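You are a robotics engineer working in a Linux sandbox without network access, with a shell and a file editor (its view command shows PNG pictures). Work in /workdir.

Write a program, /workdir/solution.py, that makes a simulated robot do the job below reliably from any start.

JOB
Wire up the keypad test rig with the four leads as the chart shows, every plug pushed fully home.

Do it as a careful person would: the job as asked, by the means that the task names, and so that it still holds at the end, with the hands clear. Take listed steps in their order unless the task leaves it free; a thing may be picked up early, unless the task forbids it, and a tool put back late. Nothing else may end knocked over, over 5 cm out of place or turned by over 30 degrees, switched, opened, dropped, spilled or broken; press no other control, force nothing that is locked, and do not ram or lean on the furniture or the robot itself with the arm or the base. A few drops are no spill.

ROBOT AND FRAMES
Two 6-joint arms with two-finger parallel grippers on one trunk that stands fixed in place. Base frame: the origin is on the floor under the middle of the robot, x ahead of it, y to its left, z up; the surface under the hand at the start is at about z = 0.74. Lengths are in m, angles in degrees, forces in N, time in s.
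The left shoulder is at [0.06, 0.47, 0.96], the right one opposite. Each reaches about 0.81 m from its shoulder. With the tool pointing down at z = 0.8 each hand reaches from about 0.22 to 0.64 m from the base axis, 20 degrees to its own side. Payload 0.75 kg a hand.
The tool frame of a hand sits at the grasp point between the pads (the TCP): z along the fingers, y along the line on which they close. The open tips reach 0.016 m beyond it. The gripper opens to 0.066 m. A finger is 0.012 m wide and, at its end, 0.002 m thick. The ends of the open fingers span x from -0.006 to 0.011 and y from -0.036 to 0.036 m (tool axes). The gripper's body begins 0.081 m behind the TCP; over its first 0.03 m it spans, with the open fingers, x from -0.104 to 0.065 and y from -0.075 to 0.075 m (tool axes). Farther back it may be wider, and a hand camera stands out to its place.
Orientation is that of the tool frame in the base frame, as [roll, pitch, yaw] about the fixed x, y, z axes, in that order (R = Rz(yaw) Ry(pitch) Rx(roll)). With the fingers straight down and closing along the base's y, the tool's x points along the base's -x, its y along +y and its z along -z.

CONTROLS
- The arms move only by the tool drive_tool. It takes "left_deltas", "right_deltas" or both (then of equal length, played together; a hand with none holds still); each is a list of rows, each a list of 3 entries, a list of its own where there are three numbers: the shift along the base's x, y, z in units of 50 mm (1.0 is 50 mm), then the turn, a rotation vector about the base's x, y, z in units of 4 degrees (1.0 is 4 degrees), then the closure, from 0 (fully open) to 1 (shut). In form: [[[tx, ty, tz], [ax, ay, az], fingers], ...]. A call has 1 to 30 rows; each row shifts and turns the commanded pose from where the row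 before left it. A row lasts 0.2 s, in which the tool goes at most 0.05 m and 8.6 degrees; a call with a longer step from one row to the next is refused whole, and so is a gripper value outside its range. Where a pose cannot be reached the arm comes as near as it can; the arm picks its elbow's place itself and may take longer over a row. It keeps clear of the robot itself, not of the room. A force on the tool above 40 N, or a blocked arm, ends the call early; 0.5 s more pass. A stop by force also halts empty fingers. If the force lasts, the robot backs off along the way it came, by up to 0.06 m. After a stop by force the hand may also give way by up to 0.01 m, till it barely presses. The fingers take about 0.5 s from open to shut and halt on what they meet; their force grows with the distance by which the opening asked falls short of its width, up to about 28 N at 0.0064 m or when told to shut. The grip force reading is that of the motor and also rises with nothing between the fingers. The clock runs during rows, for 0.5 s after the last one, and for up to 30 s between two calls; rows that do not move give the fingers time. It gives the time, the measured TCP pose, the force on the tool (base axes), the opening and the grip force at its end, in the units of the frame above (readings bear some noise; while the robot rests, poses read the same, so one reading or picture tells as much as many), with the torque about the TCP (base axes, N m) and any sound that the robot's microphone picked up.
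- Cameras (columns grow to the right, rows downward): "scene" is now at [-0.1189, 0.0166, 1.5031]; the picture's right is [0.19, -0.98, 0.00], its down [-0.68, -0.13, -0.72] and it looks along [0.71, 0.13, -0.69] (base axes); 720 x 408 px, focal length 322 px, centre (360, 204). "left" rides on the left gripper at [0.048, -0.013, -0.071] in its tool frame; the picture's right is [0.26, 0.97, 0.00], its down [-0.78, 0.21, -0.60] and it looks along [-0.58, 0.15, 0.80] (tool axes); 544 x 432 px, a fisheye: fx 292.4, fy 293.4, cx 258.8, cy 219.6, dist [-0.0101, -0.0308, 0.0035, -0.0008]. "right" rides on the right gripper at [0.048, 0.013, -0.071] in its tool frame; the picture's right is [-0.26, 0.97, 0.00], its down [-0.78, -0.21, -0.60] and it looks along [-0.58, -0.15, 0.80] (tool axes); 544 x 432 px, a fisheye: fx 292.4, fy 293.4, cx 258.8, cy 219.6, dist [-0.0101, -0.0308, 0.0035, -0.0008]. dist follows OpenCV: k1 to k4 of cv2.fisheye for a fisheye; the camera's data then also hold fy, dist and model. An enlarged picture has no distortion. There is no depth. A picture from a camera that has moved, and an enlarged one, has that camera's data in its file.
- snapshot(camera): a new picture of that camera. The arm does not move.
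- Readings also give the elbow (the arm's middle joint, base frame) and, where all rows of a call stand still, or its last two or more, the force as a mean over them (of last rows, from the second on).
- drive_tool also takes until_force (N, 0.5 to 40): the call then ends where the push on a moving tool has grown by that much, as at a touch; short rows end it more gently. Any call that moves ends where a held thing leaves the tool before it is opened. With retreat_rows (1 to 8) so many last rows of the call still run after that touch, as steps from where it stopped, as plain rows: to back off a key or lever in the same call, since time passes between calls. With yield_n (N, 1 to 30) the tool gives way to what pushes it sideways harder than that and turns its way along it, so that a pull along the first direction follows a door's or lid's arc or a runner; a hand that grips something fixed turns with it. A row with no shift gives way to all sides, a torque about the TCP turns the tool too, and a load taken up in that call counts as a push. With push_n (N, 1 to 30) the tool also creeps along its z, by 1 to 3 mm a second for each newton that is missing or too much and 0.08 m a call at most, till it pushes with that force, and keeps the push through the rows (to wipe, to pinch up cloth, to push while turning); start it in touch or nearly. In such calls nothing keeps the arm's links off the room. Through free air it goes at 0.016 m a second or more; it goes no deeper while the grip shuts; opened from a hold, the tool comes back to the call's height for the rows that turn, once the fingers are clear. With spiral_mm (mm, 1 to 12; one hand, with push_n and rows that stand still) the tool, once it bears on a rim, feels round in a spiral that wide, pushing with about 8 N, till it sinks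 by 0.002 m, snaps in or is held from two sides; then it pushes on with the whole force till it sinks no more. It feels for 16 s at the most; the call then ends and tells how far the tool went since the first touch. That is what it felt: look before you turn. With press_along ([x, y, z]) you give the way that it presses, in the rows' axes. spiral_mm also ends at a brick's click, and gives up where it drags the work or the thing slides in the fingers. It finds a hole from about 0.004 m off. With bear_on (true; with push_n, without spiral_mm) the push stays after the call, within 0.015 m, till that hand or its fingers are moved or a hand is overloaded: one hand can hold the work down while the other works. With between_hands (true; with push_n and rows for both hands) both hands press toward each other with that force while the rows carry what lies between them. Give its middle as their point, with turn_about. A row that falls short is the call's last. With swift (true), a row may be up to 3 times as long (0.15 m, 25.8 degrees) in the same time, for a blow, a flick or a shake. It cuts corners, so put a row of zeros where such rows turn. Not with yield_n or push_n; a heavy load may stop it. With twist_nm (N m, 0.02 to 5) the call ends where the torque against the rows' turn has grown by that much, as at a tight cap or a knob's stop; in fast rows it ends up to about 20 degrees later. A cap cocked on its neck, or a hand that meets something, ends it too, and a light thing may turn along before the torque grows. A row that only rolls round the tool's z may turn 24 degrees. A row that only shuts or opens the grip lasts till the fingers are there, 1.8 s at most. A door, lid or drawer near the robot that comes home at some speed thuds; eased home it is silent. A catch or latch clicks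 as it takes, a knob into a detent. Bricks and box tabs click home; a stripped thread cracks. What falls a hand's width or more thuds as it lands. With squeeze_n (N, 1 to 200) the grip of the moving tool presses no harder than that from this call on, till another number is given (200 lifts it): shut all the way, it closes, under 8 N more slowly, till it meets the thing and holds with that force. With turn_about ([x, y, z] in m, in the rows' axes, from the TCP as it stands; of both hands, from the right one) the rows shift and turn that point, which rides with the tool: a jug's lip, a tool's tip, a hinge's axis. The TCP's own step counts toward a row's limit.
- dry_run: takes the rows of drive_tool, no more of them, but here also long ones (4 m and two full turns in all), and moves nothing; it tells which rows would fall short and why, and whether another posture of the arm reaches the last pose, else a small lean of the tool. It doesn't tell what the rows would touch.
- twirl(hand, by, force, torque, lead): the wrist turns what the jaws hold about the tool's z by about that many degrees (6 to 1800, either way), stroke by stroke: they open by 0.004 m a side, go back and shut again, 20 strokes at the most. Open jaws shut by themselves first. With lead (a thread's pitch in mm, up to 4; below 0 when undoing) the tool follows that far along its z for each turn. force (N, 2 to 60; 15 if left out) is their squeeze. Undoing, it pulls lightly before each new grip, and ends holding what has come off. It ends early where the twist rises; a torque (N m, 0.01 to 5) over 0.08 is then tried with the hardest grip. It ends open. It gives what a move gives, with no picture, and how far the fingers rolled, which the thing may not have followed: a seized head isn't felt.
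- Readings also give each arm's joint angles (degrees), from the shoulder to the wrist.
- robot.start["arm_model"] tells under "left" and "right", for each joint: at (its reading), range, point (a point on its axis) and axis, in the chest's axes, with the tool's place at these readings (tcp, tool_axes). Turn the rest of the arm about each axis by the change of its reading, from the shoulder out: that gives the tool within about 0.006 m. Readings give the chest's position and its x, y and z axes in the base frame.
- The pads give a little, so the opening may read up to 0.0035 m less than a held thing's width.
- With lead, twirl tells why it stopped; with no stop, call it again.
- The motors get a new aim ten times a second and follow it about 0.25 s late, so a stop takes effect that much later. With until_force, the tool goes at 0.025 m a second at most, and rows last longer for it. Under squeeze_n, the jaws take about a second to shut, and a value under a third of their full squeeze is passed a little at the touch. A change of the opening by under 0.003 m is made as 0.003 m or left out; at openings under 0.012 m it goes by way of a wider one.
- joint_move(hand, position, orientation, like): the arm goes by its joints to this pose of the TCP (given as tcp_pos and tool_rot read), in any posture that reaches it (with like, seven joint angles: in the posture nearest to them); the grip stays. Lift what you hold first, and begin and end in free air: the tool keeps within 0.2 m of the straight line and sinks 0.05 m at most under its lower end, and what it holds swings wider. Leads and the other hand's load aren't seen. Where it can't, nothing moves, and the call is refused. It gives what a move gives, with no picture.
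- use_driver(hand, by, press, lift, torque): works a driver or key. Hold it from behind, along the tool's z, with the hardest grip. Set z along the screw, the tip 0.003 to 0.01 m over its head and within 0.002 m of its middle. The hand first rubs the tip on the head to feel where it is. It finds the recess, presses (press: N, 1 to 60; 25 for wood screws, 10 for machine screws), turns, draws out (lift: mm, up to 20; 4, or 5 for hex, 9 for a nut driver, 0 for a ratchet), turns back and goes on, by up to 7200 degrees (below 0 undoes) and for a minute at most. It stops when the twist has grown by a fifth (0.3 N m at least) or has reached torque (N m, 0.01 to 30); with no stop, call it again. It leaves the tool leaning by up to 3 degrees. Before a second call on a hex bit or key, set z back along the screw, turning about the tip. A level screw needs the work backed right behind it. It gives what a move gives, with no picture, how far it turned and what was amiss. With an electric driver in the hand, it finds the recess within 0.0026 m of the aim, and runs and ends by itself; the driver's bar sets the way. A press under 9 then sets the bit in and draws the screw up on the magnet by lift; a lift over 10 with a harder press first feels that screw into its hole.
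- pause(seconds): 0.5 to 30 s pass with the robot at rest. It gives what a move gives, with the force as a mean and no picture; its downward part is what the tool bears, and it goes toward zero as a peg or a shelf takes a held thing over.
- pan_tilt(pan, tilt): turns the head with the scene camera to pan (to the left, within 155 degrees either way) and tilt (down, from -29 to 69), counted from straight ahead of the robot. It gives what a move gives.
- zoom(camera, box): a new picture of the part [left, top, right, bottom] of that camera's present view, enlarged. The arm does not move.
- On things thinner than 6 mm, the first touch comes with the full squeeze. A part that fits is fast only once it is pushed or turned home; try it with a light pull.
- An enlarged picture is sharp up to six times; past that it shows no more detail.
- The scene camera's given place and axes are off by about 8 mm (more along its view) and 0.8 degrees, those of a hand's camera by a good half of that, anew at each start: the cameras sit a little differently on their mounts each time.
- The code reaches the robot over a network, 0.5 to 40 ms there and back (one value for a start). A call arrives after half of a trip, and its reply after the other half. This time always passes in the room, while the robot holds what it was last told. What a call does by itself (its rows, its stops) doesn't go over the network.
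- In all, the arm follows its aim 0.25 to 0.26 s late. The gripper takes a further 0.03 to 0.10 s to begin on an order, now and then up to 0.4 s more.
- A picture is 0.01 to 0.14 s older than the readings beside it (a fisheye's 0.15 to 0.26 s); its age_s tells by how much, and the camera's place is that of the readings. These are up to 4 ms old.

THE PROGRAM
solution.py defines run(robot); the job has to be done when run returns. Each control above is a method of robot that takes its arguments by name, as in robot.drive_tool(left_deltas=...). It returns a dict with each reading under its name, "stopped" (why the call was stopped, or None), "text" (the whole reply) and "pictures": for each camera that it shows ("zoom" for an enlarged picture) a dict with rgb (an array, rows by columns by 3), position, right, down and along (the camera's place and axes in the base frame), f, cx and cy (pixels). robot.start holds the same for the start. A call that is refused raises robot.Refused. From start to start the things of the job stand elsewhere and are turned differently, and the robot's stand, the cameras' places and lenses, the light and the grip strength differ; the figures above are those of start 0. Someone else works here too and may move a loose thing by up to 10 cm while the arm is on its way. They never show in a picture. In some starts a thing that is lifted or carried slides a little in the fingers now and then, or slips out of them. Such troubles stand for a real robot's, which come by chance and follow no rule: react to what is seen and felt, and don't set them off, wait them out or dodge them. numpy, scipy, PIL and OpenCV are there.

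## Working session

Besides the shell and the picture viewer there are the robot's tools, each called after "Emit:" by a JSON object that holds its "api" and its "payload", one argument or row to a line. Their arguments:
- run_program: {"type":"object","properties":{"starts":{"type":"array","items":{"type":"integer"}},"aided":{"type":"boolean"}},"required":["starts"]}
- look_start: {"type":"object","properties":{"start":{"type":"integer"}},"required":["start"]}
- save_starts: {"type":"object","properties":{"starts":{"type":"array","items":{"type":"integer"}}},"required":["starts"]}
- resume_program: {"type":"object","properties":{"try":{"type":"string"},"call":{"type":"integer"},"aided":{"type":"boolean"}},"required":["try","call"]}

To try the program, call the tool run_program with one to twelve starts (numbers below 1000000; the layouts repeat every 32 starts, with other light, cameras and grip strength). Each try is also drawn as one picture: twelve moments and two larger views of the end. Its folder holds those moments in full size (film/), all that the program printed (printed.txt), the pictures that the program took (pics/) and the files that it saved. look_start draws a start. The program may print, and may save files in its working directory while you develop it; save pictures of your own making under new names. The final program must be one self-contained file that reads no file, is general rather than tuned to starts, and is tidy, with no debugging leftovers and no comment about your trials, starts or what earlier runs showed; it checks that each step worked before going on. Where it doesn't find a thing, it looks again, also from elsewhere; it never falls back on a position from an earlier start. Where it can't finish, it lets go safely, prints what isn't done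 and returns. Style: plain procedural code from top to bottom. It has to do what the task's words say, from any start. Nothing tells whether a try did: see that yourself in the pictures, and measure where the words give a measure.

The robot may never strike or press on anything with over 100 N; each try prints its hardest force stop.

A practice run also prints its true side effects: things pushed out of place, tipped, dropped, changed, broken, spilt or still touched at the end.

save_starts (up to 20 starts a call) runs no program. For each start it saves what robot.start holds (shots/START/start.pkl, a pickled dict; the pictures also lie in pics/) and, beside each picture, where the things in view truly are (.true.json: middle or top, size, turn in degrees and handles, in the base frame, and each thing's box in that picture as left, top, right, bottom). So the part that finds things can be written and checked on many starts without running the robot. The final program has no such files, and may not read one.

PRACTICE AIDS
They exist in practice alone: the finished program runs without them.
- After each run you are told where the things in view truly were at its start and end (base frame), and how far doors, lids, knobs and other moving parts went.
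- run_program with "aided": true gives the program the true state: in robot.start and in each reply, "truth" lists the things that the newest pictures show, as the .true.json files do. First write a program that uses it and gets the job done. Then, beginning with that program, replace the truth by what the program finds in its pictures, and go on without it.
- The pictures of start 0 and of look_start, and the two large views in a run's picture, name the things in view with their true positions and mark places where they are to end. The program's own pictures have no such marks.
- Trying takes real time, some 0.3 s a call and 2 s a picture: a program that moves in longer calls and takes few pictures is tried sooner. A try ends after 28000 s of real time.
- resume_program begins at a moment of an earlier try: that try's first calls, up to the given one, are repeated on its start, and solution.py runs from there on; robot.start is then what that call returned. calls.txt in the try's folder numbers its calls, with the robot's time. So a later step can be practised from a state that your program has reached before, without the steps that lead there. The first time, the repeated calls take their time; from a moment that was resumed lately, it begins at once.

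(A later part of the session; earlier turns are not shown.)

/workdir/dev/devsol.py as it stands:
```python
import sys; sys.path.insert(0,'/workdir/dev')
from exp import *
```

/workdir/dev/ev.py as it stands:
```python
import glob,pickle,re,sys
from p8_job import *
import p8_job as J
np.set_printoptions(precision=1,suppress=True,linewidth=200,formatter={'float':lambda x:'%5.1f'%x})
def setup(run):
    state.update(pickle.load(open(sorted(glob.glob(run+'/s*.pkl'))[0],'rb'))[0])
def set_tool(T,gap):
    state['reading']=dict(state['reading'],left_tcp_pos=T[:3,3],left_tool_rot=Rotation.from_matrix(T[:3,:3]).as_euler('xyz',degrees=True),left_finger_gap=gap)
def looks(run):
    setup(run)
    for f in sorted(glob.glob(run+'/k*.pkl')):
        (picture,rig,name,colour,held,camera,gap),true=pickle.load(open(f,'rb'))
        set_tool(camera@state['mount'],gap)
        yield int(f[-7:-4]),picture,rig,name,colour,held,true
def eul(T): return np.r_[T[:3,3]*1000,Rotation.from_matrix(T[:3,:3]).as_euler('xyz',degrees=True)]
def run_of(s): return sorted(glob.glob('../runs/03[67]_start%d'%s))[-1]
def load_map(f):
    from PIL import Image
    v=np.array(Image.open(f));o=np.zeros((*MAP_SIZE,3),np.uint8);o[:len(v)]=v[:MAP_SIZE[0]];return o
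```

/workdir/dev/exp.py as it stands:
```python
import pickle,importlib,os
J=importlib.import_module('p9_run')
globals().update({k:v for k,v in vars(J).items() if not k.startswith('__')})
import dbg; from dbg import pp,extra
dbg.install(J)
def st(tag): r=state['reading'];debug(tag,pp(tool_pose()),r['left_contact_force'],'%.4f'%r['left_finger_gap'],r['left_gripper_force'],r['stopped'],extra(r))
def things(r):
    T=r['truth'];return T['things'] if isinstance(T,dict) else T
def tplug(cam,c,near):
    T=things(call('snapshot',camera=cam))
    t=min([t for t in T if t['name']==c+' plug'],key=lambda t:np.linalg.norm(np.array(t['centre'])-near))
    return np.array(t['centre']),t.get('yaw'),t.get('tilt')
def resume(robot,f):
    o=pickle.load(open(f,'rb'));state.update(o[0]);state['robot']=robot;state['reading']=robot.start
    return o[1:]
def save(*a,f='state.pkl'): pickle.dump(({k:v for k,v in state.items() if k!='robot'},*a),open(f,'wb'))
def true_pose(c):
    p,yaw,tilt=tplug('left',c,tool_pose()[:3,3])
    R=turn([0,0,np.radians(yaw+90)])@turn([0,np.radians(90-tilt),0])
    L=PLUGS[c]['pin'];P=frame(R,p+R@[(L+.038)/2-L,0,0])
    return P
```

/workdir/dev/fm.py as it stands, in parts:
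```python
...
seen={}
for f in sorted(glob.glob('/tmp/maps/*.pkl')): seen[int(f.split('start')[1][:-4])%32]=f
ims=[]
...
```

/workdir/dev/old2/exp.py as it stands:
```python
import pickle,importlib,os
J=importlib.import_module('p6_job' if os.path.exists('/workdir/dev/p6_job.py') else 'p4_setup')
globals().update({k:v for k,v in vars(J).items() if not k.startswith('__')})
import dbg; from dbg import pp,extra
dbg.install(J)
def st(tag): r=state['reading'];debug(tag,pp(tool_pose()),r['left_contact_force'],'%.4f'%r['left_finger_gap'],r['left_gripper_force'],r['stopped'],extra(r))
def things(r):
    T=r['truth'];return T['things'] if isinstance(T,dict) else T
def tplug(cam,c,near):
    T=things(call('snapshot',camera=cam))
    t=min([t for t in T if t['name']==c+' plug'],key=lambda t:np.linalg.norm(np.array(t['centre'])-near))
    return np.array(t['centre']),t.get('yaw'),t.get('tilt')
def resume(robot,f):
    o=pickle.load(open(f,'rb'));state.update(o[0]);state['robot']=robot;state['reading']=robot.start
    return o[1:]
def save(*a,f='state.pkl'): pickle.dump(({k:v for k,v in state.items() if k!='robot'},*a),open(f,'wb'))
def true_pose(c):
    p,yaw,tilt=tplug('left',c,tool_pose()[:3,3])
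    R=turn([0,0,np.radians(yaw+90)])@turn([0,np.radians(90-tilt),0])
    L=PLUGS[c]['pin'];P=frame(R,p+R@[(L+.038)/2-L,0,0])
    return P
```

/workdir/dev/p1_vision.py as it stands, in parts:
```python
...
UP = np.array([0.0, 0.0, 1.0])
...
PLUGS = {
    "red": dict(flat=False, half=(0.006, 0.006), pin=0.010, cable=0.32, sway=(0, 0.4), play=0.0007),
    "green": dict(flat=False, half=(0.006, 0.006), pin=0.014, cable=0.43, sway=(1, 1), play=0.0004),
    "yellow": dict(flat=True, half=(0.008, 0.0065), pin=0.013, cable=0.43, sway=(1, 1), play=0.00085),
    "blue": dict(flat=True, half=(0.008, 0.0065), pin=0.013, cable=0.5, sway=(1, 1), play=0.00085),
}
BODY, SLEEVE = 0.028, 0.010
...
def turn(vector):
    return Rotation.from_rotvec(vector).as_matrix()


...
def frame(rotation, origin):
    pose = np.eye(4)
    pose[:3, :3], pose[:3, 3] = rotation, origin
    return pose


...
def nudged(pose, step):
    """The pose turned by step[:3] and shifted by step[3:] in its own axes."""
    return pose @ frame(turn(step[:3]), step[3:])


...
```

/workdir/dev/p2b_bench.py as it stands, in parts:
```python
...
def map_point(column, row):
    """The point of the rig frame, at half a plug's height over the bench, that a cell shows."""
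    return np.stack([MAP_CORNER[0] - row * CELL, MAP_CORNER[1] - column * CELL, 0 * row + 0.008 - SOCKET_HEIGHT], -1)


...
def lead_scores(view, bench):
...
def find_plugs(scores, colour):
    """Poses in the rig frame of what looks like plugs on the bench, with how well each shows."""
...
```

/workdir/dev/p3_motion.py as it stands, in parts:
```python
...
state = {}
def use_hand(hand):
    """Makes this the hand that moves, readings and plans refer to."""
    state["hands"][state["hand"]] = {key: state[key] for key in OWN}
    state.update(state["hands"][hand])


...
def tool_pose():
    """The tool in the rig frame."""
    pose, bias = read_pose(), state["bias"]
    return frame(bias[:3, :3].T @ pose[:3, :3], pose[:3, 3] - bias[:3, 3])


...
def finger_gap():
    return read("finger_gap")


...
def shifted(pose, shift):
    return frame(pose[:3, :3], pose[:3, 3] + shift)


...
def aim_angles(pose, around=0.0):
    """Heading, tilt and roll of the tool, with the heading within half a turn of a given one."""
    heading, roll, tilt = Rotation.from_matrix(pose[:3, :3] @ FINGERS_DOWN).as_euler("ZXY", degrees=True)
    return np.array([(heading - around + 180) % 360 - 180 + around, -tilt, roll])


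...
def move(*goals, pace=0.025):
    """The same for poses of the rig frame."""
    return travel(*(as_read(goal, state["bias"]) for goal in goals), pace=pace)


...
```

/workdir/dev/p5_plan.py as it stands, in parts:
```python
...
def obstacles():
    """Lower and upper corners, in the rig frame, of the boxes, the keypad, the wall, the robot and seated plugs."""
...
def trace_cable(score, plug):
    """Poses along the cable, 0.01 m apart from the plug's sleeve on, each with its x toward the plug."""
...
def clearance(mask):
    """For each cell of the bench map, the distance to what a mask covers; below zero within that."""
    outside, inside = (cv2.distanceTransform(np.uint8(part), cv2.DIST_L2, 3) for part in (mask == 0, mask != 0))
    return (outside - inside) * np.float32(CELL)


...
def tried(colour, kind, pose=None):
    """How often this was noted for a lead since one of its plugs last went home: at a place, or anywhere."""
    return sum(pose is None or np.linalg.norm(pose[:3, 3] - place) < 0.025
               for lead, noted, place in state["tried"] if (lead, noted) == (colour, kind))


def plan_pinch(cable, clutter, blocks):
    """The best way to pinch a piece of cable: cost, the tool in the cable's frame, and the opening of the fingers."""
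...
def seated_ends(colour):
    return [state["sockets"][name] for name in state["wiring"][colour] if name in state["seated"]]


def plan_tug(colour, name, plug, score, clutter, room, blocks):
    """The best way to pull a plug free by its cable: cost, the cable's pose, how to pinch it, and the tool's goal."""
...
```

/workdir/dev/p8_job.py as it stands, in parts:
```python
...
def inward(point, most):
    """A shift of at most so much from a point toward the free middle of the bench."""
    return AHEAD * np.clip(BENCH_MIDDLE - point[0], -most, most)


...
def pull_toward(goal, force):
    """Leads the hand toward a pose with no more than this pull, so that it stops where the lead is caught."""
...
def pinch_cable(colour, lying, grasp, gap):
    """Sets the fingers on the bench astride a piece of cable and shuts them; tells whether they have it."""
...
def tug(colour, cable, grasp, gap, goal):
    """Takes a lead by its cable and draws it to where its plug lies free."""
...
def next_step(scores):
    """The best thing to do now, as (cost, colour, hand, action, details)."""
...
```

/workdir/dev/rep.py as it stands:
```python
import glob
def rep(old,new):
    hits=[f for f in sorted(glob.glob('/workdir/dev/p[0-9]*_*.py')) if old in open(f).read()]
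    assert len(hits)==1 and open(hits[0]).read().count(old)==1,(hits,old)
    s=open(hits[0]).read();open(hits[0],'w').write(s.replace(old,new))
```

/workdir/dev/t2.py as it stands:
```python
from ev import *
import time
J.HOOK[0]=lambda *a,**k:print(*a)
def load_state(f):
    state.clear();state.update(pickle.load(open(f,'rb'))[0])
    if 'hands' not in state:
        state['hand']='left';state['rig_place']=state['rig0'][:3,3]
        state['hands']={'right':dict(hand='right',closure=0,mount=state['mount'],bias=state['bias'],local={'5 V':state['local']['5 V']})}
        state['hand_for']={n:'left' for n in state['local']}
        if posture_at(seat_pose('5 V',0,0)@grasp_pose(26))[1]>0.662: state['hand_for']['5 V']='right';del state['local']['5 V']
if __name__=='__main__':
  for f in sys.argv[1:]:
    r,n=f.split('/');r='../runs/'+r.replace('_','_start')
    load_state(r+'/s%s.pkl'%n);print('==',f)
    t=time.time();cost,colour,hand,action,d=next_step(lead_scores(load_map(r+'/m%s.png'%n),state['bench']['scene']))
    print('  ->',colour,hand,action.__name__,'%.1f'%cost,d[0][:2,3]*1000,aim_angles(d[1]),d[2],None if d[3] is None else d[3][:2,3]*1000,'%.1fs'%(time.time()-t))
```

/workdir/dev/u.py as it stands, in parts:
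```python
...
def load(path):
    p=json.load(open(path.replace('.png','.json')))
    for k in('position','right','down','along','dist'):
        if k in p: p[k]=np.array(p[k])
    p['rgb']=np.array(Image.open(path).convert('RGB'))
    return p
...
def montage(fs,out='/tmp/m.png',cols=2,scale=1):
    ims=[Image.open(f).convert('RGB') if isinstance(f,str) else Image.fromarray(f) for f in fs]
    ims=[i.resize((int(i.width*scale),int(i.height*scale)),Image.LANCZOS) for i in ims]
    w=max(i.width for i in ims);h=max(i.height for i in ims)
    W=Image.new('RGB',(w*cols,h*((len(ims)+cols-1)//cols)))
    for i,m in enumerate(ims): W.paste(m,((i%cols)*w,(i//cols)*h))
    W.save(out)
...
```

View /tmp/a.png

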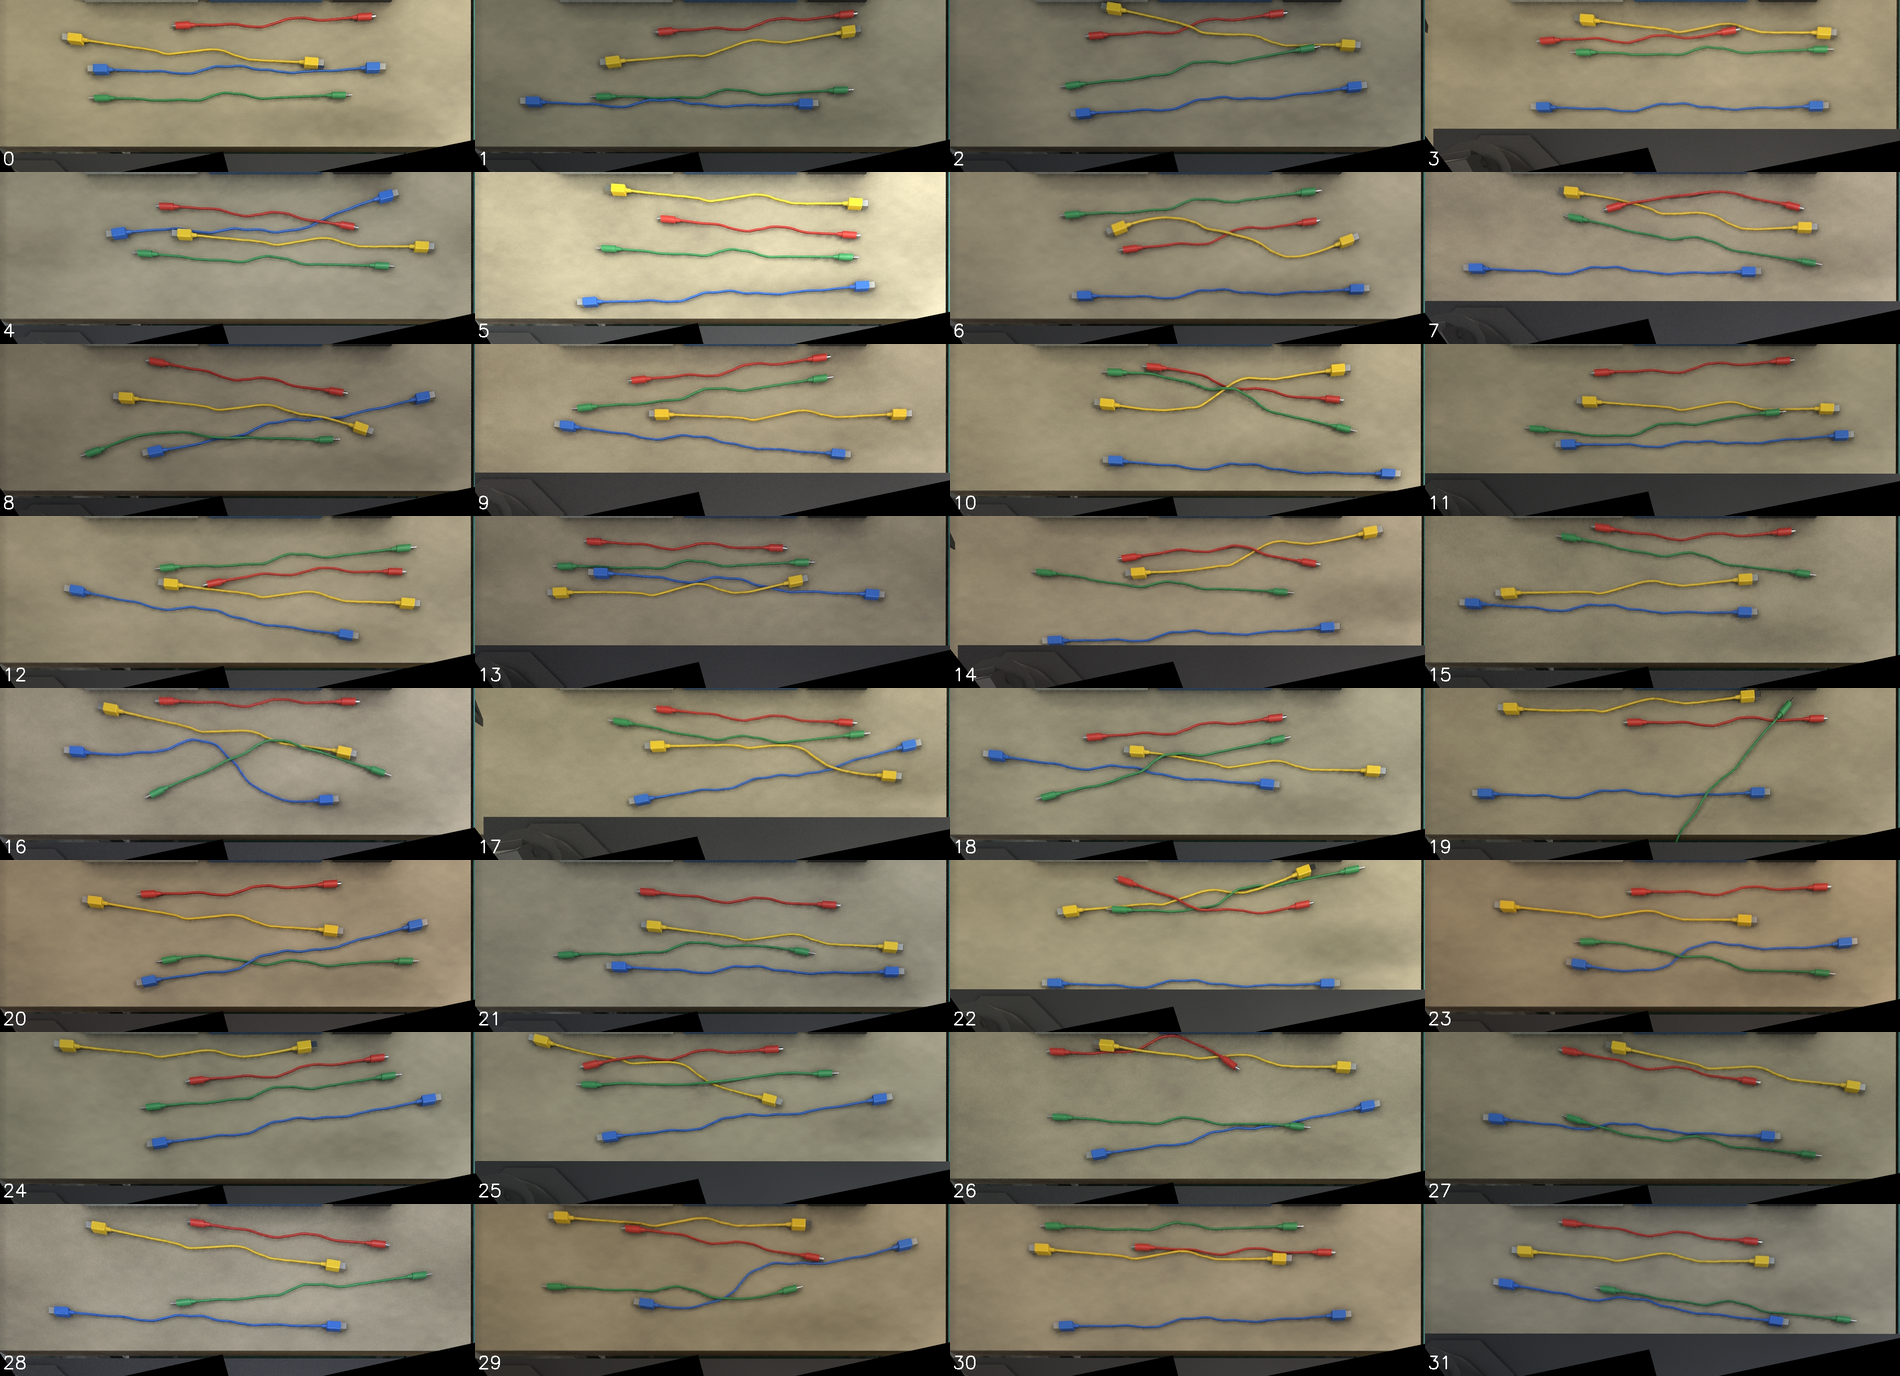

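```bash
cd /workdir/dev; mkdir -p old12; cp p?*_*.py old12/; python - <<'EOF'
from rep import rep
rep('''def plug_kernel(colour, heading):''','''def near_edge(view, bench):
    """The first row of the map in which the bench top has ended."""
    level = np.median(view.max(2)[:, 100:700], axis=1)
    return 100 + int(np.argmax(np.r_[level[100:], 0] < 0.7 * max(bench)))


def find_brink(score, edge):
    """The pose of a plug whose sleeve would end just where a cable runs over the bench's edge; None if none does."""
    outer, inner = (score[row - 3:row].mean(0) for row in (edge - 1, edge - 21))
    column = outer.argmax()
    inner[np.abs(np.arange(len(inner)) - column) > 35] = 0
    if min(outer.max(), inner.max()) < 0.3:
        return None
    point = map_point(column, edge - 2)
    way = point - map_point(inner.argmax(), edge - 22)
    return nudged(frame(turn(UP * np.arctan2(way[1], way[0])), point), [0, 0, 0, BODY + SLEEVE, 0, 0])


def plug_kernel(colour, heading):''')
EOF
cat > br.py <<'EOF'
from ev import *
from u import montage
ims=[];n=0
for f in sorted(glob.glob('/tmp/maps/*.pkl')):
    ms,bench,place=pickle.load(open(f,'rb'));E=[]
    for k,v in ms:
        e=near_edge(v,bench);E.append(e);sc=lead_scores(v,bench);n+=1
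        for c in PLUGS:
            b=find_brink(sc[c],e)
            if b is not None:
                q=[round(q,2) for _,q in find_plugs(sc,c)]
                print('  brink',f[10:-4],k,c,b[:2,3]*1000,round(np.degrees(np.arctan2(b[1,0],b[0,0]))),q,len(trace_cable(sc[c],b)))
                m=v.copy();cv2.putText(m,f[10:-4]+' '+k+' '+c,(5,330),0,1,(255,255,255),2);ims.append(m)
    print(f[10:-4],min(E),max(E),end=' | ')
print(n);montage(ims[:24],'/tmp/a.png',3,0.6)
EOF
python br.py
```

```text
077_start102 294 294 | 077_start106 294 294 | 077_start108 294 294 | 077_start111 294 294 |   brink 078_start103 055 blue [-294.0 -419.0] 180 [1.0, 0.98] 24
  brink 078_start103 090 blue [-294.0 -420.9] -177 [1.0, 0.98] 25
  brink 078_start103 146 blue [-294.0 -420.9] -177 [1.0, 0.98] 24
  brink 078_start103 199 blue [-294.0 -419.0] 180 [0.99, 0.98] 4
  brink 078_start103 252 red [-289.3 121.7] -151 [1.0, 1.0] 9
  brink 078_start103 252 blue [-294.0 -419.0] 180 [1.0, 0.98] 24
  brink 078_start103 299 blue [-294.0 -418.0] 180 [1.0, 0.98] 24
  brink 078_start103 349 blue [-294.0 -420.9] -177 [0.99] 25
  brink 078_start103 396 blue [-294.0 -420.9] -177 [] 6
  brink 078_start103 456 blue [-294.0 -419.0] 180 [] 24
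  brink 078_start103 485 blue [-294.0 -419.0] 180 [] 25
078_start103 258 258 | 078_start104 294 294 |   brink 078_start105 054 blue [-294.0 -417.0] 180 [1.0, 0.99] 5
  brink 078_start105 197 green [-294.0 -416.0] 180 [0.99, 0.99] 25
  brink 078_start105 254 green [-293.6 -410.4] 171 [1.0] 24
  brink 078_start105 254 blue [-294.0 -419.9] -177 [1.0, 0.99] 5
  brink 078_start105 283 green [-293.6 -410.4] 171 [1.0] 25
  brink 078_start105 283 blue [-294.0 -419.9] -177 [1.0, 0.99] 5
  brink 078_start105 334 green [-294.0 -416.0] 180 [] 24
  brink 078_start105 461 blue [-293.8 -422.8] -174 [] 4
  brink 078_start105 489 green [-293.6 -410.4] 171 [] 25
  brink 078_start105 541 green [-294.0 -416.0] 180 [] 25
  brink 078_start105 541 blue [-293.8 -422.8] -174 [] 3
078_start105 258 258 |   brink 078_start107 055 green [-295.0 -416.0] 180 [0.99, 0.98] 0
  brink 078_start107 055 blue [-294.8 -413.2] 174 [1.0, 0.98] 24
  brink 078_start107 115 green [-295.0 -416.0] 180 [1.0, 0.98] 0
  brink 078_start107 155 green [-295.0 -416.0] 180 [1.0, 1.0] 3
  brink 078_start107 204 green [-295.0 -416.0] 180 [1.0, 1.0] 0
  brink 078_start107 204 blue [-295.0 -420.9] -177 [1.0, 0.98] 14
  brink 078_start107 271 blue [-294.8 -422.8] -174 [1.0, 0.98] 9
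  brink 078_start107 300 blue [-295.0 -420.9] -177 [1.0, 0.98] 25
  brink 078_start107 357 green [-295.0 -416.0] 180 [1.0, 0.97] 0
  brink 078_start107 357 blue [-295.0 -415.1] 177 [1.0, 0.98] 6
  brink 078_start107 407 green [-295.0 -416.0] 180 [0.94] 0
  brink 078_start107 407 blue [-295.0 -416.1] 177 [1.0, 0.98] 10
  brink 078_start107 435 green [-295.0 -416.0] 180 [0.98] 0
  brink 078_start107 435 blue [-295.0 -419.9] -177 [1.0, 0.98] 24
  brink 078_start107 488 green [-295.0 -416.0] 180 [] 0
  brink 078_start107 488 blue [-295.0 -418.0] 180 [1.0, 0.98] 10
  brink 078_start107 538 blue [-294.8 -422.8] -174 [0.98] 22
078_start107 259 259 | 078_start128 294 294 | 078_start129 294 294 | 078_start130 294 294 | 078_start133 294 294 | 078_start134 294 294 | 078_start138 294 294 | 078_start140 294 294 | 078_start143 294 294 | 079_start160 294 294 | 079_start161 294 294 | 079_start162 294 294 |   brink 079_start163 122 green [-294.0 -415.1] 177 [1.0, 1.0] 20
  brink 079_start163 182 green [-293.8 -413.2] 174 [1.0, 1.0] 23
  brink 079_start163 376 green [-294.0 -415.1] 177 [0.99] 24
  brink 079_start163 474 blue [-294.0 -418.0] 180 [1.0] 5
079_start163 258 258 | 079_start164 294 294 | 079_start165 294 294 |   brink 079_start167 088 blue [-295.0 -418.0] 180 [1.0, 0.99] 5
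  brink 079_start167 187 green [-295.0 -417.0] 180 [1.0, 1.0] 24
  brink 079_start167 243 blue [-295.0 -419.0] 180 [1.0, 0.99] 13
  brink 079_start167 337 green [-276.7  69.5] -121 [0.99] 29
  brink 079_start167 393 green [-281.3  79.8] -130 [1.0] 28
  brink 079_start167 393 blue [-295.0 -419.0] 180 [1.0, 0.99] 6
  brink 079_start167 439 green [-282.6  86.9] -132 [0.98] 28
  brink 079_start167 439 blue [-295.0 -420.9] -177 [1.0, 0.99] 9
  brink 079_start167 468 blue [-295.0 -418.0] 180 [0.98, 0.98] 1
  brink 079_start167 544 blue [-295.0 -420.9] -177 [0.99, 0.98] 18
079_start167 259 259 |   brink 079_start171 055 blue [-296.0 -418.0] 180 [1.0, 0.99] 25
  brink 079_start171 129 blue [-295.8 -413.2] 174 [1.0, 0.98] 25
  brink 079_start171 188 blue [-296.0 -416.1] 177 [1.0, 0.98] 24
  brink 079_start171 243 green [-296.0 -416.0] 180 [1.0, 1.0] 0
  brink 079_start171 243 blue [-296.0 -416.1] 177 [1.0, 0.98] 25
  brink 079_start171 273 blue [-296.0 -418.0] 180 [0.98, 0.93] 25
  brink 079_start171 320 blue [-296.0 -419.0] 180 [1.0, 0.98] 25
  brink 079_start171 370 blue [-296.0 -418.0] 180 [1.0, 0.98] 25
  brink 079_start171 419 blue [-296.0 -420.9] -177 [1.0, 0.98] 25
  brink 079_start171 468 blue [-296.0 -420.9] -177 [0.98] 25
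  brink 079_start171 497 blue [-296.0 -418.0] 180 [0.97] 25
079_start171 260 260 | 079_start172 294 294 |   brink 079_start173 054 green [-295.0 -419.0] 180 [1.0, 1.0] 25
  brink 079_start173 122 green [-294.8 -413.2] 174 [1.0, 1.0] 24
  brink 079_start173 181 green [-294.6 -410.4] 171 [1.0, 0.99] 25
  brink 079_start173 235 green [-295.0 -419.0] 180 [1.0] 25
  brink 079_start173 286 green [-295.0 -419.0] 180 [] 25
  brink 079_start173 339 green [-294.6 -410.4] 171 [] 24
  brink 079_start173 372 green [-295.0 -419.0] 180 [0.62] 24
  brink 079_start173 415 green [-295.0 -416.1] 177 [0.62] 24
  brink 079_start173 465 green [-295.0 -419.0] 180 [0.62] 24
  brink 079_start173 512 green [-295.0 -419.0] 180 [0.62] 25
079_start173 259 259 |   brink 079_start174 303 yellow [-283.2 185.5] -134 [1.0] 26
  brink 079_start174 480 green [-295.0 -415.1] 177 [] 0
  brink 079_start174 480 blue [-295.0 -419.0] 180 [1.0, 0.97] 6
  brink 079_start174 529 blue [-295.0 -419.0] 180 [0.99] 6
079_start174 259 259 | 079_start175 294 294 | 080_start16 294 294 |   brink 080_start17 054 blue [-295.0 -419.0] 180 [1.0, 0.98] 24
  brink 080_start17 120 blue [-295.0 -419.0] 180 [1.0, 0.98] 25
  brink 080_start17 180 blue [-295.0 -419.0] 180 [1.0, 0.98] 25
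  brink 080_start17 236 blue [-295.0 -419.0] 180 [1.0, 0.98] 25
  brink 080_start17 267 blue [-295.0 -419.0] 180 [1.0, 0.98] 25
  brink 080_start17 318 blue [-295.0 -419.0] 180 [1.0, 0.98] 24
  brink 080_start17 428 blue [-295.0 -419.0] 180 [1.0, 0.98] 25
  brink 080_start17 457 blue [-295.0 -419.0] 180 [1.0, 0.98] 25
  brink 080_start17 491 blue [-295.0 -419.0] 180 [1.0, 0.98] 25
  brink 080_start17 537 blue [-295.0 -419.0] 180 [1.0, 0.98] 25
  brink 080_start17 587 green [-295.0 -417.0] 180 [0.64] 0
  brink 080_start17 587 blue [-295.0 -419.0] 180 [0.97] 25
  brink 080_start17 615 blue [-295.0 -419.0] 180 [0.99] 25
080_start17 259 259 |   brink 080_start18 668 blue [-324.6 206.6] 149 [0.98] 19
080_start18 294 294 |   brink 080_start19 060 green [-323.1  42.8] 145 [1.0] 30
  brink 080_start19 125 green [-326.7  -2.4] 156 [1.0] 29
  brink 080_start19 184 green [-328.4  -9.1] 163 [0.89] 29
  brink 080_start19 221 green [-328.4  -9.1] 163 [0.89] 29
  brink 080_start19 243 green [-328.9 -11.8] 166 [0.92] 28
  brink 080_start19 278 green [-328.9 -11.8] 166 [0.92] 28
080_start19 294 294 | 080_start20 294 294 | 080_start21 294 294 |   brink 080_start22 487 blue [-284.2 -130.5] -134 [0.99, 0.96] 30
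  brink 080_start22 533 blue [-284.2 -127.5] -134 [0.99] 30
  brink 080_start22 562 blue [-296.0 -418.0] 180 [1.0] 25
080_start22 259 260 | 080_start23 294 294 | 080_start24 294 294 |   brink 080_start25 179 blue [-295.0 -418.0] 180 [1.0, 0.99] 10
  brink 080_start25 213 blue [-295.0 -415.1] 177 [1.0, 0.99] 5
  brink 080_start25 242 blue [-295.0 -419.9] -177 [0.99, 0.99] 5
  brink 080_start25 295 blue [-295.0 -418.0] 180 [0.99, 0.99] 5
  brink 080_start25 374 blue [-295.0 -416.1] 177 [0.99, 0.99] 5
  brink 080_start25 424 blue [-295.0 -416.1] 177 [0.99, 0.98] 5
  brink 080_start25 470 blue [-295.0 -415.1] 177 [1.0, 0.99] 5
  brink 080_start25 516 blue [-295.0 -420.9] -177 [1.0] 5
080_start25 259 259 | 080_start26 294 294 | 080_start27 294 294 | 081_start28 294 294 | 081_start29 294 294 | 081_start30 294 294 |   brink 081_start31 054 blue [-296.0 -419.0] 180 [1.0, 0.99] 25
  brink 081_start31 125 blue [-296.0 -419.0] 180 [1.0, 0.99] 24
  brink 081_start31 186 blue [-296.0 -416.1] 177 [1.0, 0.99] 20
  brink 081_start31 238 blue [-296.0 -416.1] 177 [1.0, 0.99] 12
  brink 081_start31 286 blue [-296.0 -419.0] 180 [1.0, 0.99] 10
  brink 081_start31 336 green [-296.0 -416.0] 180 [1.0, 0.99] 0
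  brink 081_start31 336 blue [-296.0 -419.0] 180 [1.0] 23
  brink 081_start31 383 blue [-296.0 -418.0] 180 [] 23
  brink 081_start31 414 blue [-296.0 -420.9] -177 [] 24
  brink 081_start31 466 blue [-296.0 -419.0] 180 [] 20
081_start31 260 260 | 487
```

View /tmp/a.png

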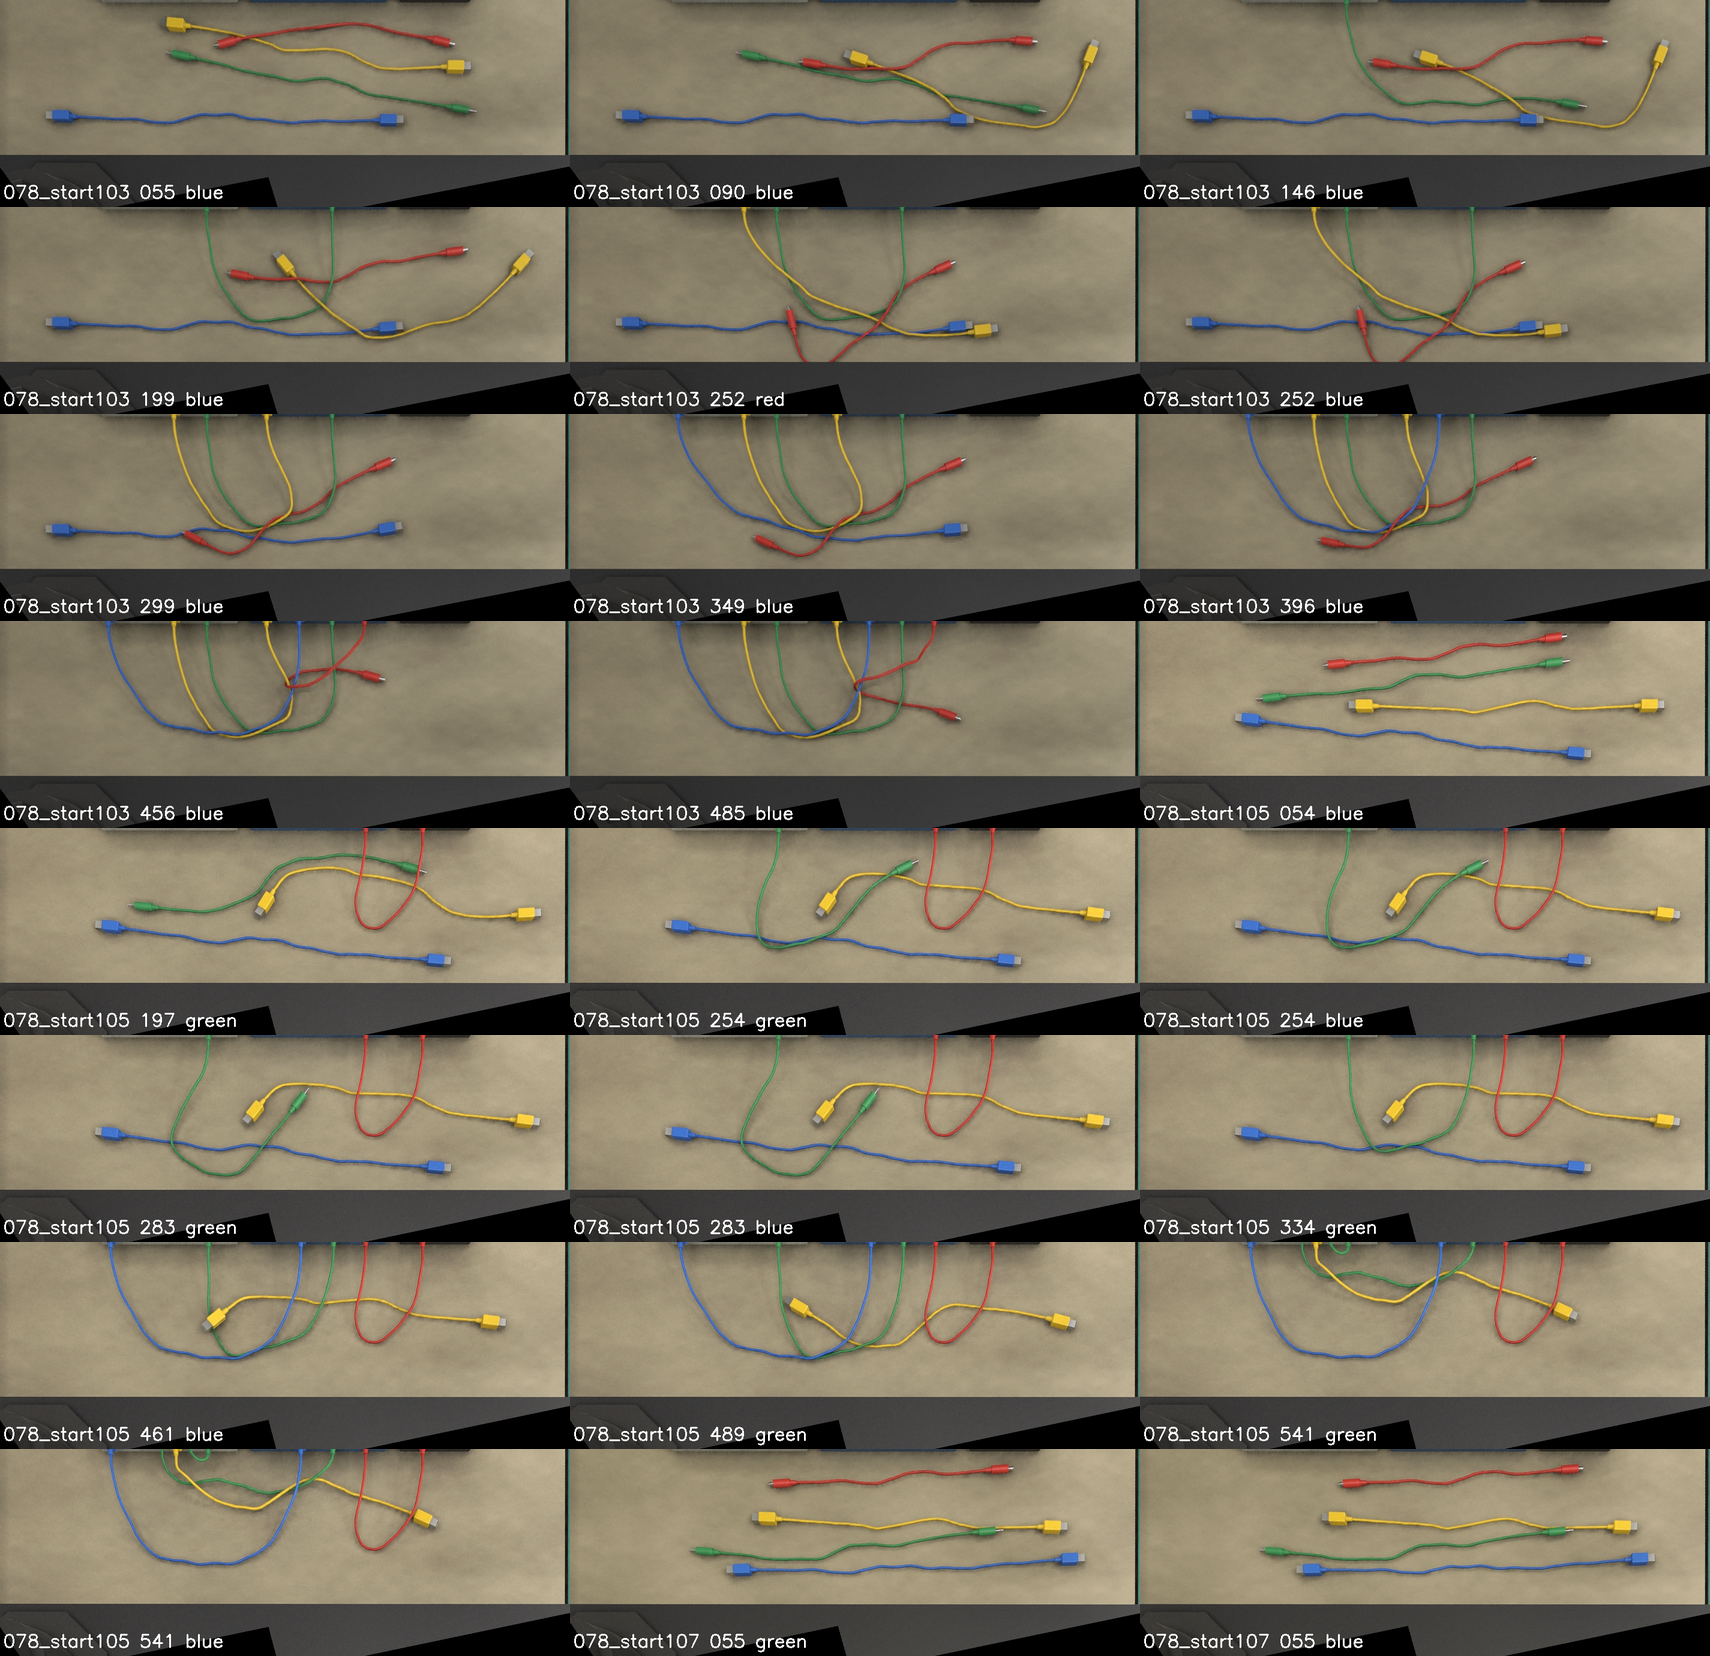

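```bash
cd /workdir/dev; python - <<'EOF'
from rep import rep
rep('''(score[row - 3:row].mean(0) for row in''','''(score[row - 3:row, :-30].mean(0) for row in''')
rep('''def plan_tug(colour, name, plug, score, clutter, room, blocks):
    """The best way to pull a plug free by its cable: cost, the cable's pose, how to pinch it, and the tool's goal."""
    anchors, plans = seated_ends(colour), []
    for count, cable in list(enumerate(trace_cable(score, plug), 1))[1::2]:
        length = 0.01 * count
        spare = PLUGS[colour]["cable"] - length
        pinch = plan_pinch(cable, clutter, blocks) if spare > 0.12 else None
''','''def plan_tug(colour, name, plug, score, clutter, room, blocks, hanging=0.0):
    """The best way to pull a plug free by its cable: cost, the cable's pose, how to pinch it, and the tool's goal."""
    anchors, plans, pieces = seated_ends(colour), [], trace_cable(score, plug)
    plug = nudged(plug, [0, 0, 0, hanging, 0, 0])
    for count, cable in list(enumerate(pieces, 1))[1::2]:
        length = 0.01 * count + hanging
        spare = PLUGS[colour]["cable"] - length
        # A cable that bends over the bench's edge arches up before it.
        pinch = plan_pinch(cable, clutter, blocks) if spare > 0.12 and not (hanging and count < 8) else None
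''')
rep('''def tug(colour, cable, grasp, gap, goal):''','''def tug(colour, cable, grasp, gap, goal, lift=0.03):''')
EOF
grep -n "def tug" -A16 p8_job.py; grep -n "def lead_steps" -A66 p8_job.py | cut -c1-170; sed -n 18,28p p8_job.py
```

```text
208:def tug(colour, cable, grasp, gap, goal, lift=0.03):
209-    """Takes a lead by its cable and draws it to where its plug lies free."""
210-    if pinch_cable(colour, cable, grasp, gap):
211-        pose = tool_pose()
212-        if move(shifted(pose, inward(pose[:3, 3], 0.012) + 0.03 * UP), pace=0.012) and finger_gap() < 0.0047:
213-            pull_toward(shifted(goal, UP * (pose[2, 3] + 0.03 - goal[2, 3])), min(5 + 2 * tried(colour, "tug"), 15))
214-            move(shifted(tool_pose(), -0.012 * UP), pace=0.012)
215-        debug("  carried", "%.4f" % finger_gap())
216-        touch_down()
217-    else: debug("* FAILED")  # DEV
218-    let_go(CABLE_GAP)
219-
220-
221-def lead_steps(colour, scores, plugs, blocks):
222-    """What can be done for a lead now, each as (cost, hand, action, the action's details)."""
223-    free = [name for name in state["wiring"][colour] if name not in state["seated"]]
224-    fenced = fenced_off(colour, scores)
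221:def lead_steps(colour, scores, plugs, blocks):
222-    """What can be done for a lead now, each as (cost, hand, action, the action's details)."""
223-    free = [name for name in state["wiring"][colour] if name not in state["seated"]]
224-    fenced = fenced_off(colour, scores)
225-    others = np.maximum(fenced, np.max([scores[other] for other in PLUGS if other != colour], axis=0) > 0.3)
226-    for other in PLUGS:
227-        for plug in plugs[other] if other != colour else []:
228-            others = np.maximum(others, footprint(plug, -BODY, PLUGS[other]["pin"], 0.005))
229-    clutter = np.max([others] + [footprint(plug, -BODY, PLUGS[colour]["pin"], 0.005) for plug in plugs[colour]], axis=0)
230-    room = clearance(others)
231-    use_hand(state["hand_for"][free[-1]])
232-    awkward = abs(least_roll(free[-1], grasp_pose(26))) > 25
233-    # Seated plugs would hem in the loose ones that lie just before them.
234-    hindrance = 3 * sum(plugs[other][0][0, 3] > -0.12 and -0.02 < plugs[other][0][1, 3] - SOCKETS[name] < 0.08
235-                        for name in free for other in PLUGS if other != colour and plugs[other])
236-    steps = []
237-    for index, plug in enumerate(plugs[colour]):
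238-        name = free[-1] if awkward else free[index]
239-        own = (scores[colour] > 0.3) * (1 - footprint(plug, -0.055, 0.02, PLUGS[colour]["half"][0] + 0.004))
240-        use_hand(state["hand_for"][name])
241-        out_of_turn = 5 * index * (state["hand"] == "left")
242-        plan = plan_grasp(colour, plug, best_tilt(name), np.maximum(others, own), blocks)
243-        trouble = POOR
244-        if plan:
245-            linking = covered(fenced, plug, [-BODY, -BODY / 2], [0.0])
246-            trouble = plan[0] + 4 * tried(colour, "connect", plug) + 15 * linking
247-            later, draw = (POOR if len(free) == 2 else 0), None
248-            if len(plugs[colour]) == 2:
249-                later, draw = plan_draw(colour, name, plug, plan[1], plugs[colour][1 - index], room, blocks)
250-                later = min(later / 2, 5) + hindrance + out_of_turn
251-            steps.append((trouble + later, state["hand"], connect, (plug, plan[1], name, draw)))
252-        for hand in sorted({"left", state["hand"]}) if trouble > 3.5 else []:
253-            use_hand(hand)
254-            tugging = plan_tug(colour, name, plug, scores[colour], clutter, room, blocks)
255-            if tugging:
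256-                urgent = len(free) == 2 and index == 0 and not plan
257-                cost = tugging[0] / 2 + (-3 if urgent else 4.5) + out_of_turn + 2 * tried(colour, "tug")
258-                steps.append((cost, hand, tug, tugging[1:]))
259-    debug("  options", colour, [(plug[:2, 3] * 1000, round(aim_angles(plug @ grasp_pose(0))[0])) for plug in plugs[colour]], hindrance, [(round(float(o[0]), 1), o[1][
260-    return steps
261-
262-
263-def next_step(scores):
264-    """The best thing to do now, as (cost, colour, hand, action, details)."""
265-    blocks, steps, plugs, doubts = obstacles(), [], {}, {}
266-    for colour, ends in state["wiring"].items():
267-        count = sum(name not in state["seated"] for name in ends)
268-        found = [(30 * max(0.85 - quality, 0) + 3 * tried(colour, "unseen", plug) - quality / 100, plug)
269-                 for plug, quality in (find_plugs(scores, colour) if count else [])]
270-        found = sorted(found, key=lambda entry: entry[0])[:count]
271-        plugs[colour] = sorted((plug for _, plug in found), key=lambda plug: -plug[1, 3])
272-        doubts[colour] = max((doubt for doubt, _ in found), default=0)
273-    for colour in PLUGS:
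274-        if plugs[colour]:
275-            # First comes a lead that the others must not link with, then a begun one, then those near the boxes.
276-            begun = colour in state["seated"].values() or tried(colour, "tug")
277-            wait = -2 if begun else -40 * np.mean([plug[0, 3] for plug in plugs[colour]])
278-            wait += tried(colour, "connect") + doubts[colour]
279-            wait -= 15 * all(side_of(colour, other) for other in PLUGS if other != colour)
280-            steps += [(cost + wait, cost + doubts[colour], colour, *step)
281-                      for cost, *step in lead_steps(colour, scores, plugs, blocks)]
282-    return min(steps, key=lambda step: step[0])[1:] if steps else (np.inf, None, None, None, None)
283-
284-
285-def wire_up():
286-    """Looks, does the best step and looks again till all is wired; gives how far each seated plug stands out."""
287-    outs = check_plugs()

def survey_from_head():
    """Gives, for each colour, where the bench map shows its lead."""
    rig = state["rig_in_head"]
    view = bench_map([close_up("scene", apply(rig, [-0.165, y, -0.04]), 0.175) for y in (-0.18, 0.29)], rig)
    scores = lead_scores(view, state["bench"]["scene"])
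    state["room"] = clearance(np.max(list(scores.values()), axis=0) > 0.3)
    debug("survey", map=view)
    return scores
```

```bash
cd /workdir/dev; python - <<'EOF'
from rep import rep
rep('''    """Takes a lead by its cable and draws it to where its plug lies free."""
    if pinch_cable(colour, cable, grasp, gap):
        pose = tool_pose()
        if move(shifted(pose, inward(pose[:3, 3], 0.012) + 0.03 * UP), pace=0.012) and finger_gap() < 0.0047:
            pull_toward(shifted(goal, UP * (pose[2, 3] + 0.03 - goal[2, 3])), min(5 + 2 * tried(colour, "tug"), 15))
            move(shifted(tool_pose(), -0.012 * UP), pace=0.012)
''','''    """Takes a lead by its cable and draws it to where its plug lies free."""
    if pinch_cable(colour, cable, grasp, gap):
        pose = tool_pose()
        if move(shifted(pose, inward(pose[:3, 3], 0.4 * lift) + lift * UP), pace=0.012) and finger_gap() < 0.0047:
            pull_toward(shifted(goal, UP * (pose[2, 3] + lift - goal[2, 3])), min(5 + 2 * tried(colour, "tug"), 15))
            move(shifted(tool_pose(), (0.018 - lift) * UP), pace=0.012)
''')
rep('''def lead_steps(colour, scores, plugs, blocks):
''','''def haul_steps(colour, name, brink, score, clutter, room, blocks):
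    """Tugs that bring up what hangs over the bench's edge; they come before all else, lest the lead slide off."""
    hanging = np.clip(PLUGS[colour]["cable"] - 0.01 * len(trace_cable(score, brink)), 0.01, 0.15)
    steps = []
    for hand in sorted({"left", *state["hand_for"].values()}):
        use_hand(hand)
        hauling = plan_tug(colour, name, brink, score, clutter, room, blocks, hanging)
        if hauling:
            steps.append((hauling[0] / 10 - 40 + 6 * tried(colour, "tug"), hand, tug, (*hauling[1:], HAUL_HEIGHT)))
    return steps


def lead_steps(colour, scores, plugs, brink, blocks):
''')
rep('''    steps = []
    for index, plug in enumerate(plugs[colour]):
''','''    steps = [] if brink is None else haul_steps(colour, free[0], brink, scores[colour], clutter, room, blocks)
    for index, plug in enumerate(plugs[colour]):
''')
rep('''                steps.append((cost, hand, tug, tugging[1:]))
''','''                steps.append((cost + 20 * (brink is not None), hand, tug, tugging[1:]))
''')
rep('''    blocks, steps, plugs, doubts = obstacles(), [], {}, {}
''','''    blocks, steps, plugs, doubts, brinks = obstacles(), [], {}, {}, {}
''')
rep('''        doubts[colour] = max((doubt for doubt, _ in found), default=0)
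    for colour in PLUGS:
        if plugs[colour]:
''','''        doubts[colour] = max((doubt for doubt, _ in found), default=0)
        missing = sum(doubt < 5 for doubt, _ in found) < count
        brinks[colour] = find_brink(scores[colour], state["edge"]) if missing else None
    for colour in PLUGS:
        if plugs[colour] or brinks[colour] is not None:
''')
rep('''            begun = colour in state["seated"].values() or tried(colour, "tug")
''','''            begun = colour in state["seated"].values() or tried(colour, "tug") or not plugs[colour]
''')
rep('''lead_steps(colour, scores, plugs, blocks)]''','''lead_steps(colour, scores, plugs, brinks[colour], blocks)]''')
rep('''    state["room"] = clearance(np.max(list(scores.values()), axis=0) > 0.3)
''','''    state["room"] = clearance(np.max(list(scores.values()), axis=0) > 0.3)
    state["edge"] = near_edge(view, state["bench"]["scene"])
''')
rep('''CARRY_HEIGHT = 0.075
''','''CARRY_HEIGHT = 0.075
HAUL_HEIGHT = 0.08
''')
EOF
cat > t4.py <<'EOF'
from t2 import *
load_state(sorted(glob.glob('../runs/079_start160/s*.pkl'))[0]);print(state['hand_for'],state['seated'])
ms,bench,place=pickle.load(open('/tmp/maps/080_start19.pkl','rb'))
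for k,v in ms[:1]:
    state['edge']=near_edge(v,bench);sc=lead_scores(v,bench)
    t=time.time();cost,colour,hand,action,d=next_step(sc)
    print('  ->',colour,hand,action.__name__,'%.1f'%cost,d[0][:2,3]*1000,aim_angles(d[1]),d[2],d[3][:2,3]*1000,aim_angles(d[3]),aim_angles(d[0]@d[1]),'%.1fs'%(time.time()-t))
EOF
python t4.py
```

```text
{'C': 'left', 'A': 'left', 'TRIG': 'left', 'ROWS': 'left', 'COLS': 'left', 'START': 'left', 'LAMP': 'left', '5 V': 'right'} {}
  options red [(array([-68.1, 125.8]), 90), (array([-61.2, -267.0]), -89)] 0 [(4.8, 'l-connect'), (6.5, 'r-connect')]
  options green [(array([-27.9, -200.3]), -40)] 0 [(-38.7, 'l-tug'), (-38.7, 'r-tug'), (17.5, 'l-tug')]
  options yellow [(array([-41.4, 372.0]), 90), (array([-15.7, -128.5]), -85)] 3 [(-1.4, 'l-tug'), (11.7, 'l-tug')]
  options blue [(array([-212.1, 423.5]), 90), (array([-210.0, -149.2]), -90)] 3 [(3.0, 'l-connect'), (8.0, 'l-connect')]
  -> green left tug -38.7 [-195.1 -48.5] [-180.0  22.0   0.0] 0.022 [-101.1 -119.2] [-35.9  22.0   0.0] [-51.0  22.0   0.0] 3.4s
```

```bash
cd /workdir; cp dev/devsol.py solution.py
```

```text
(no output)
```

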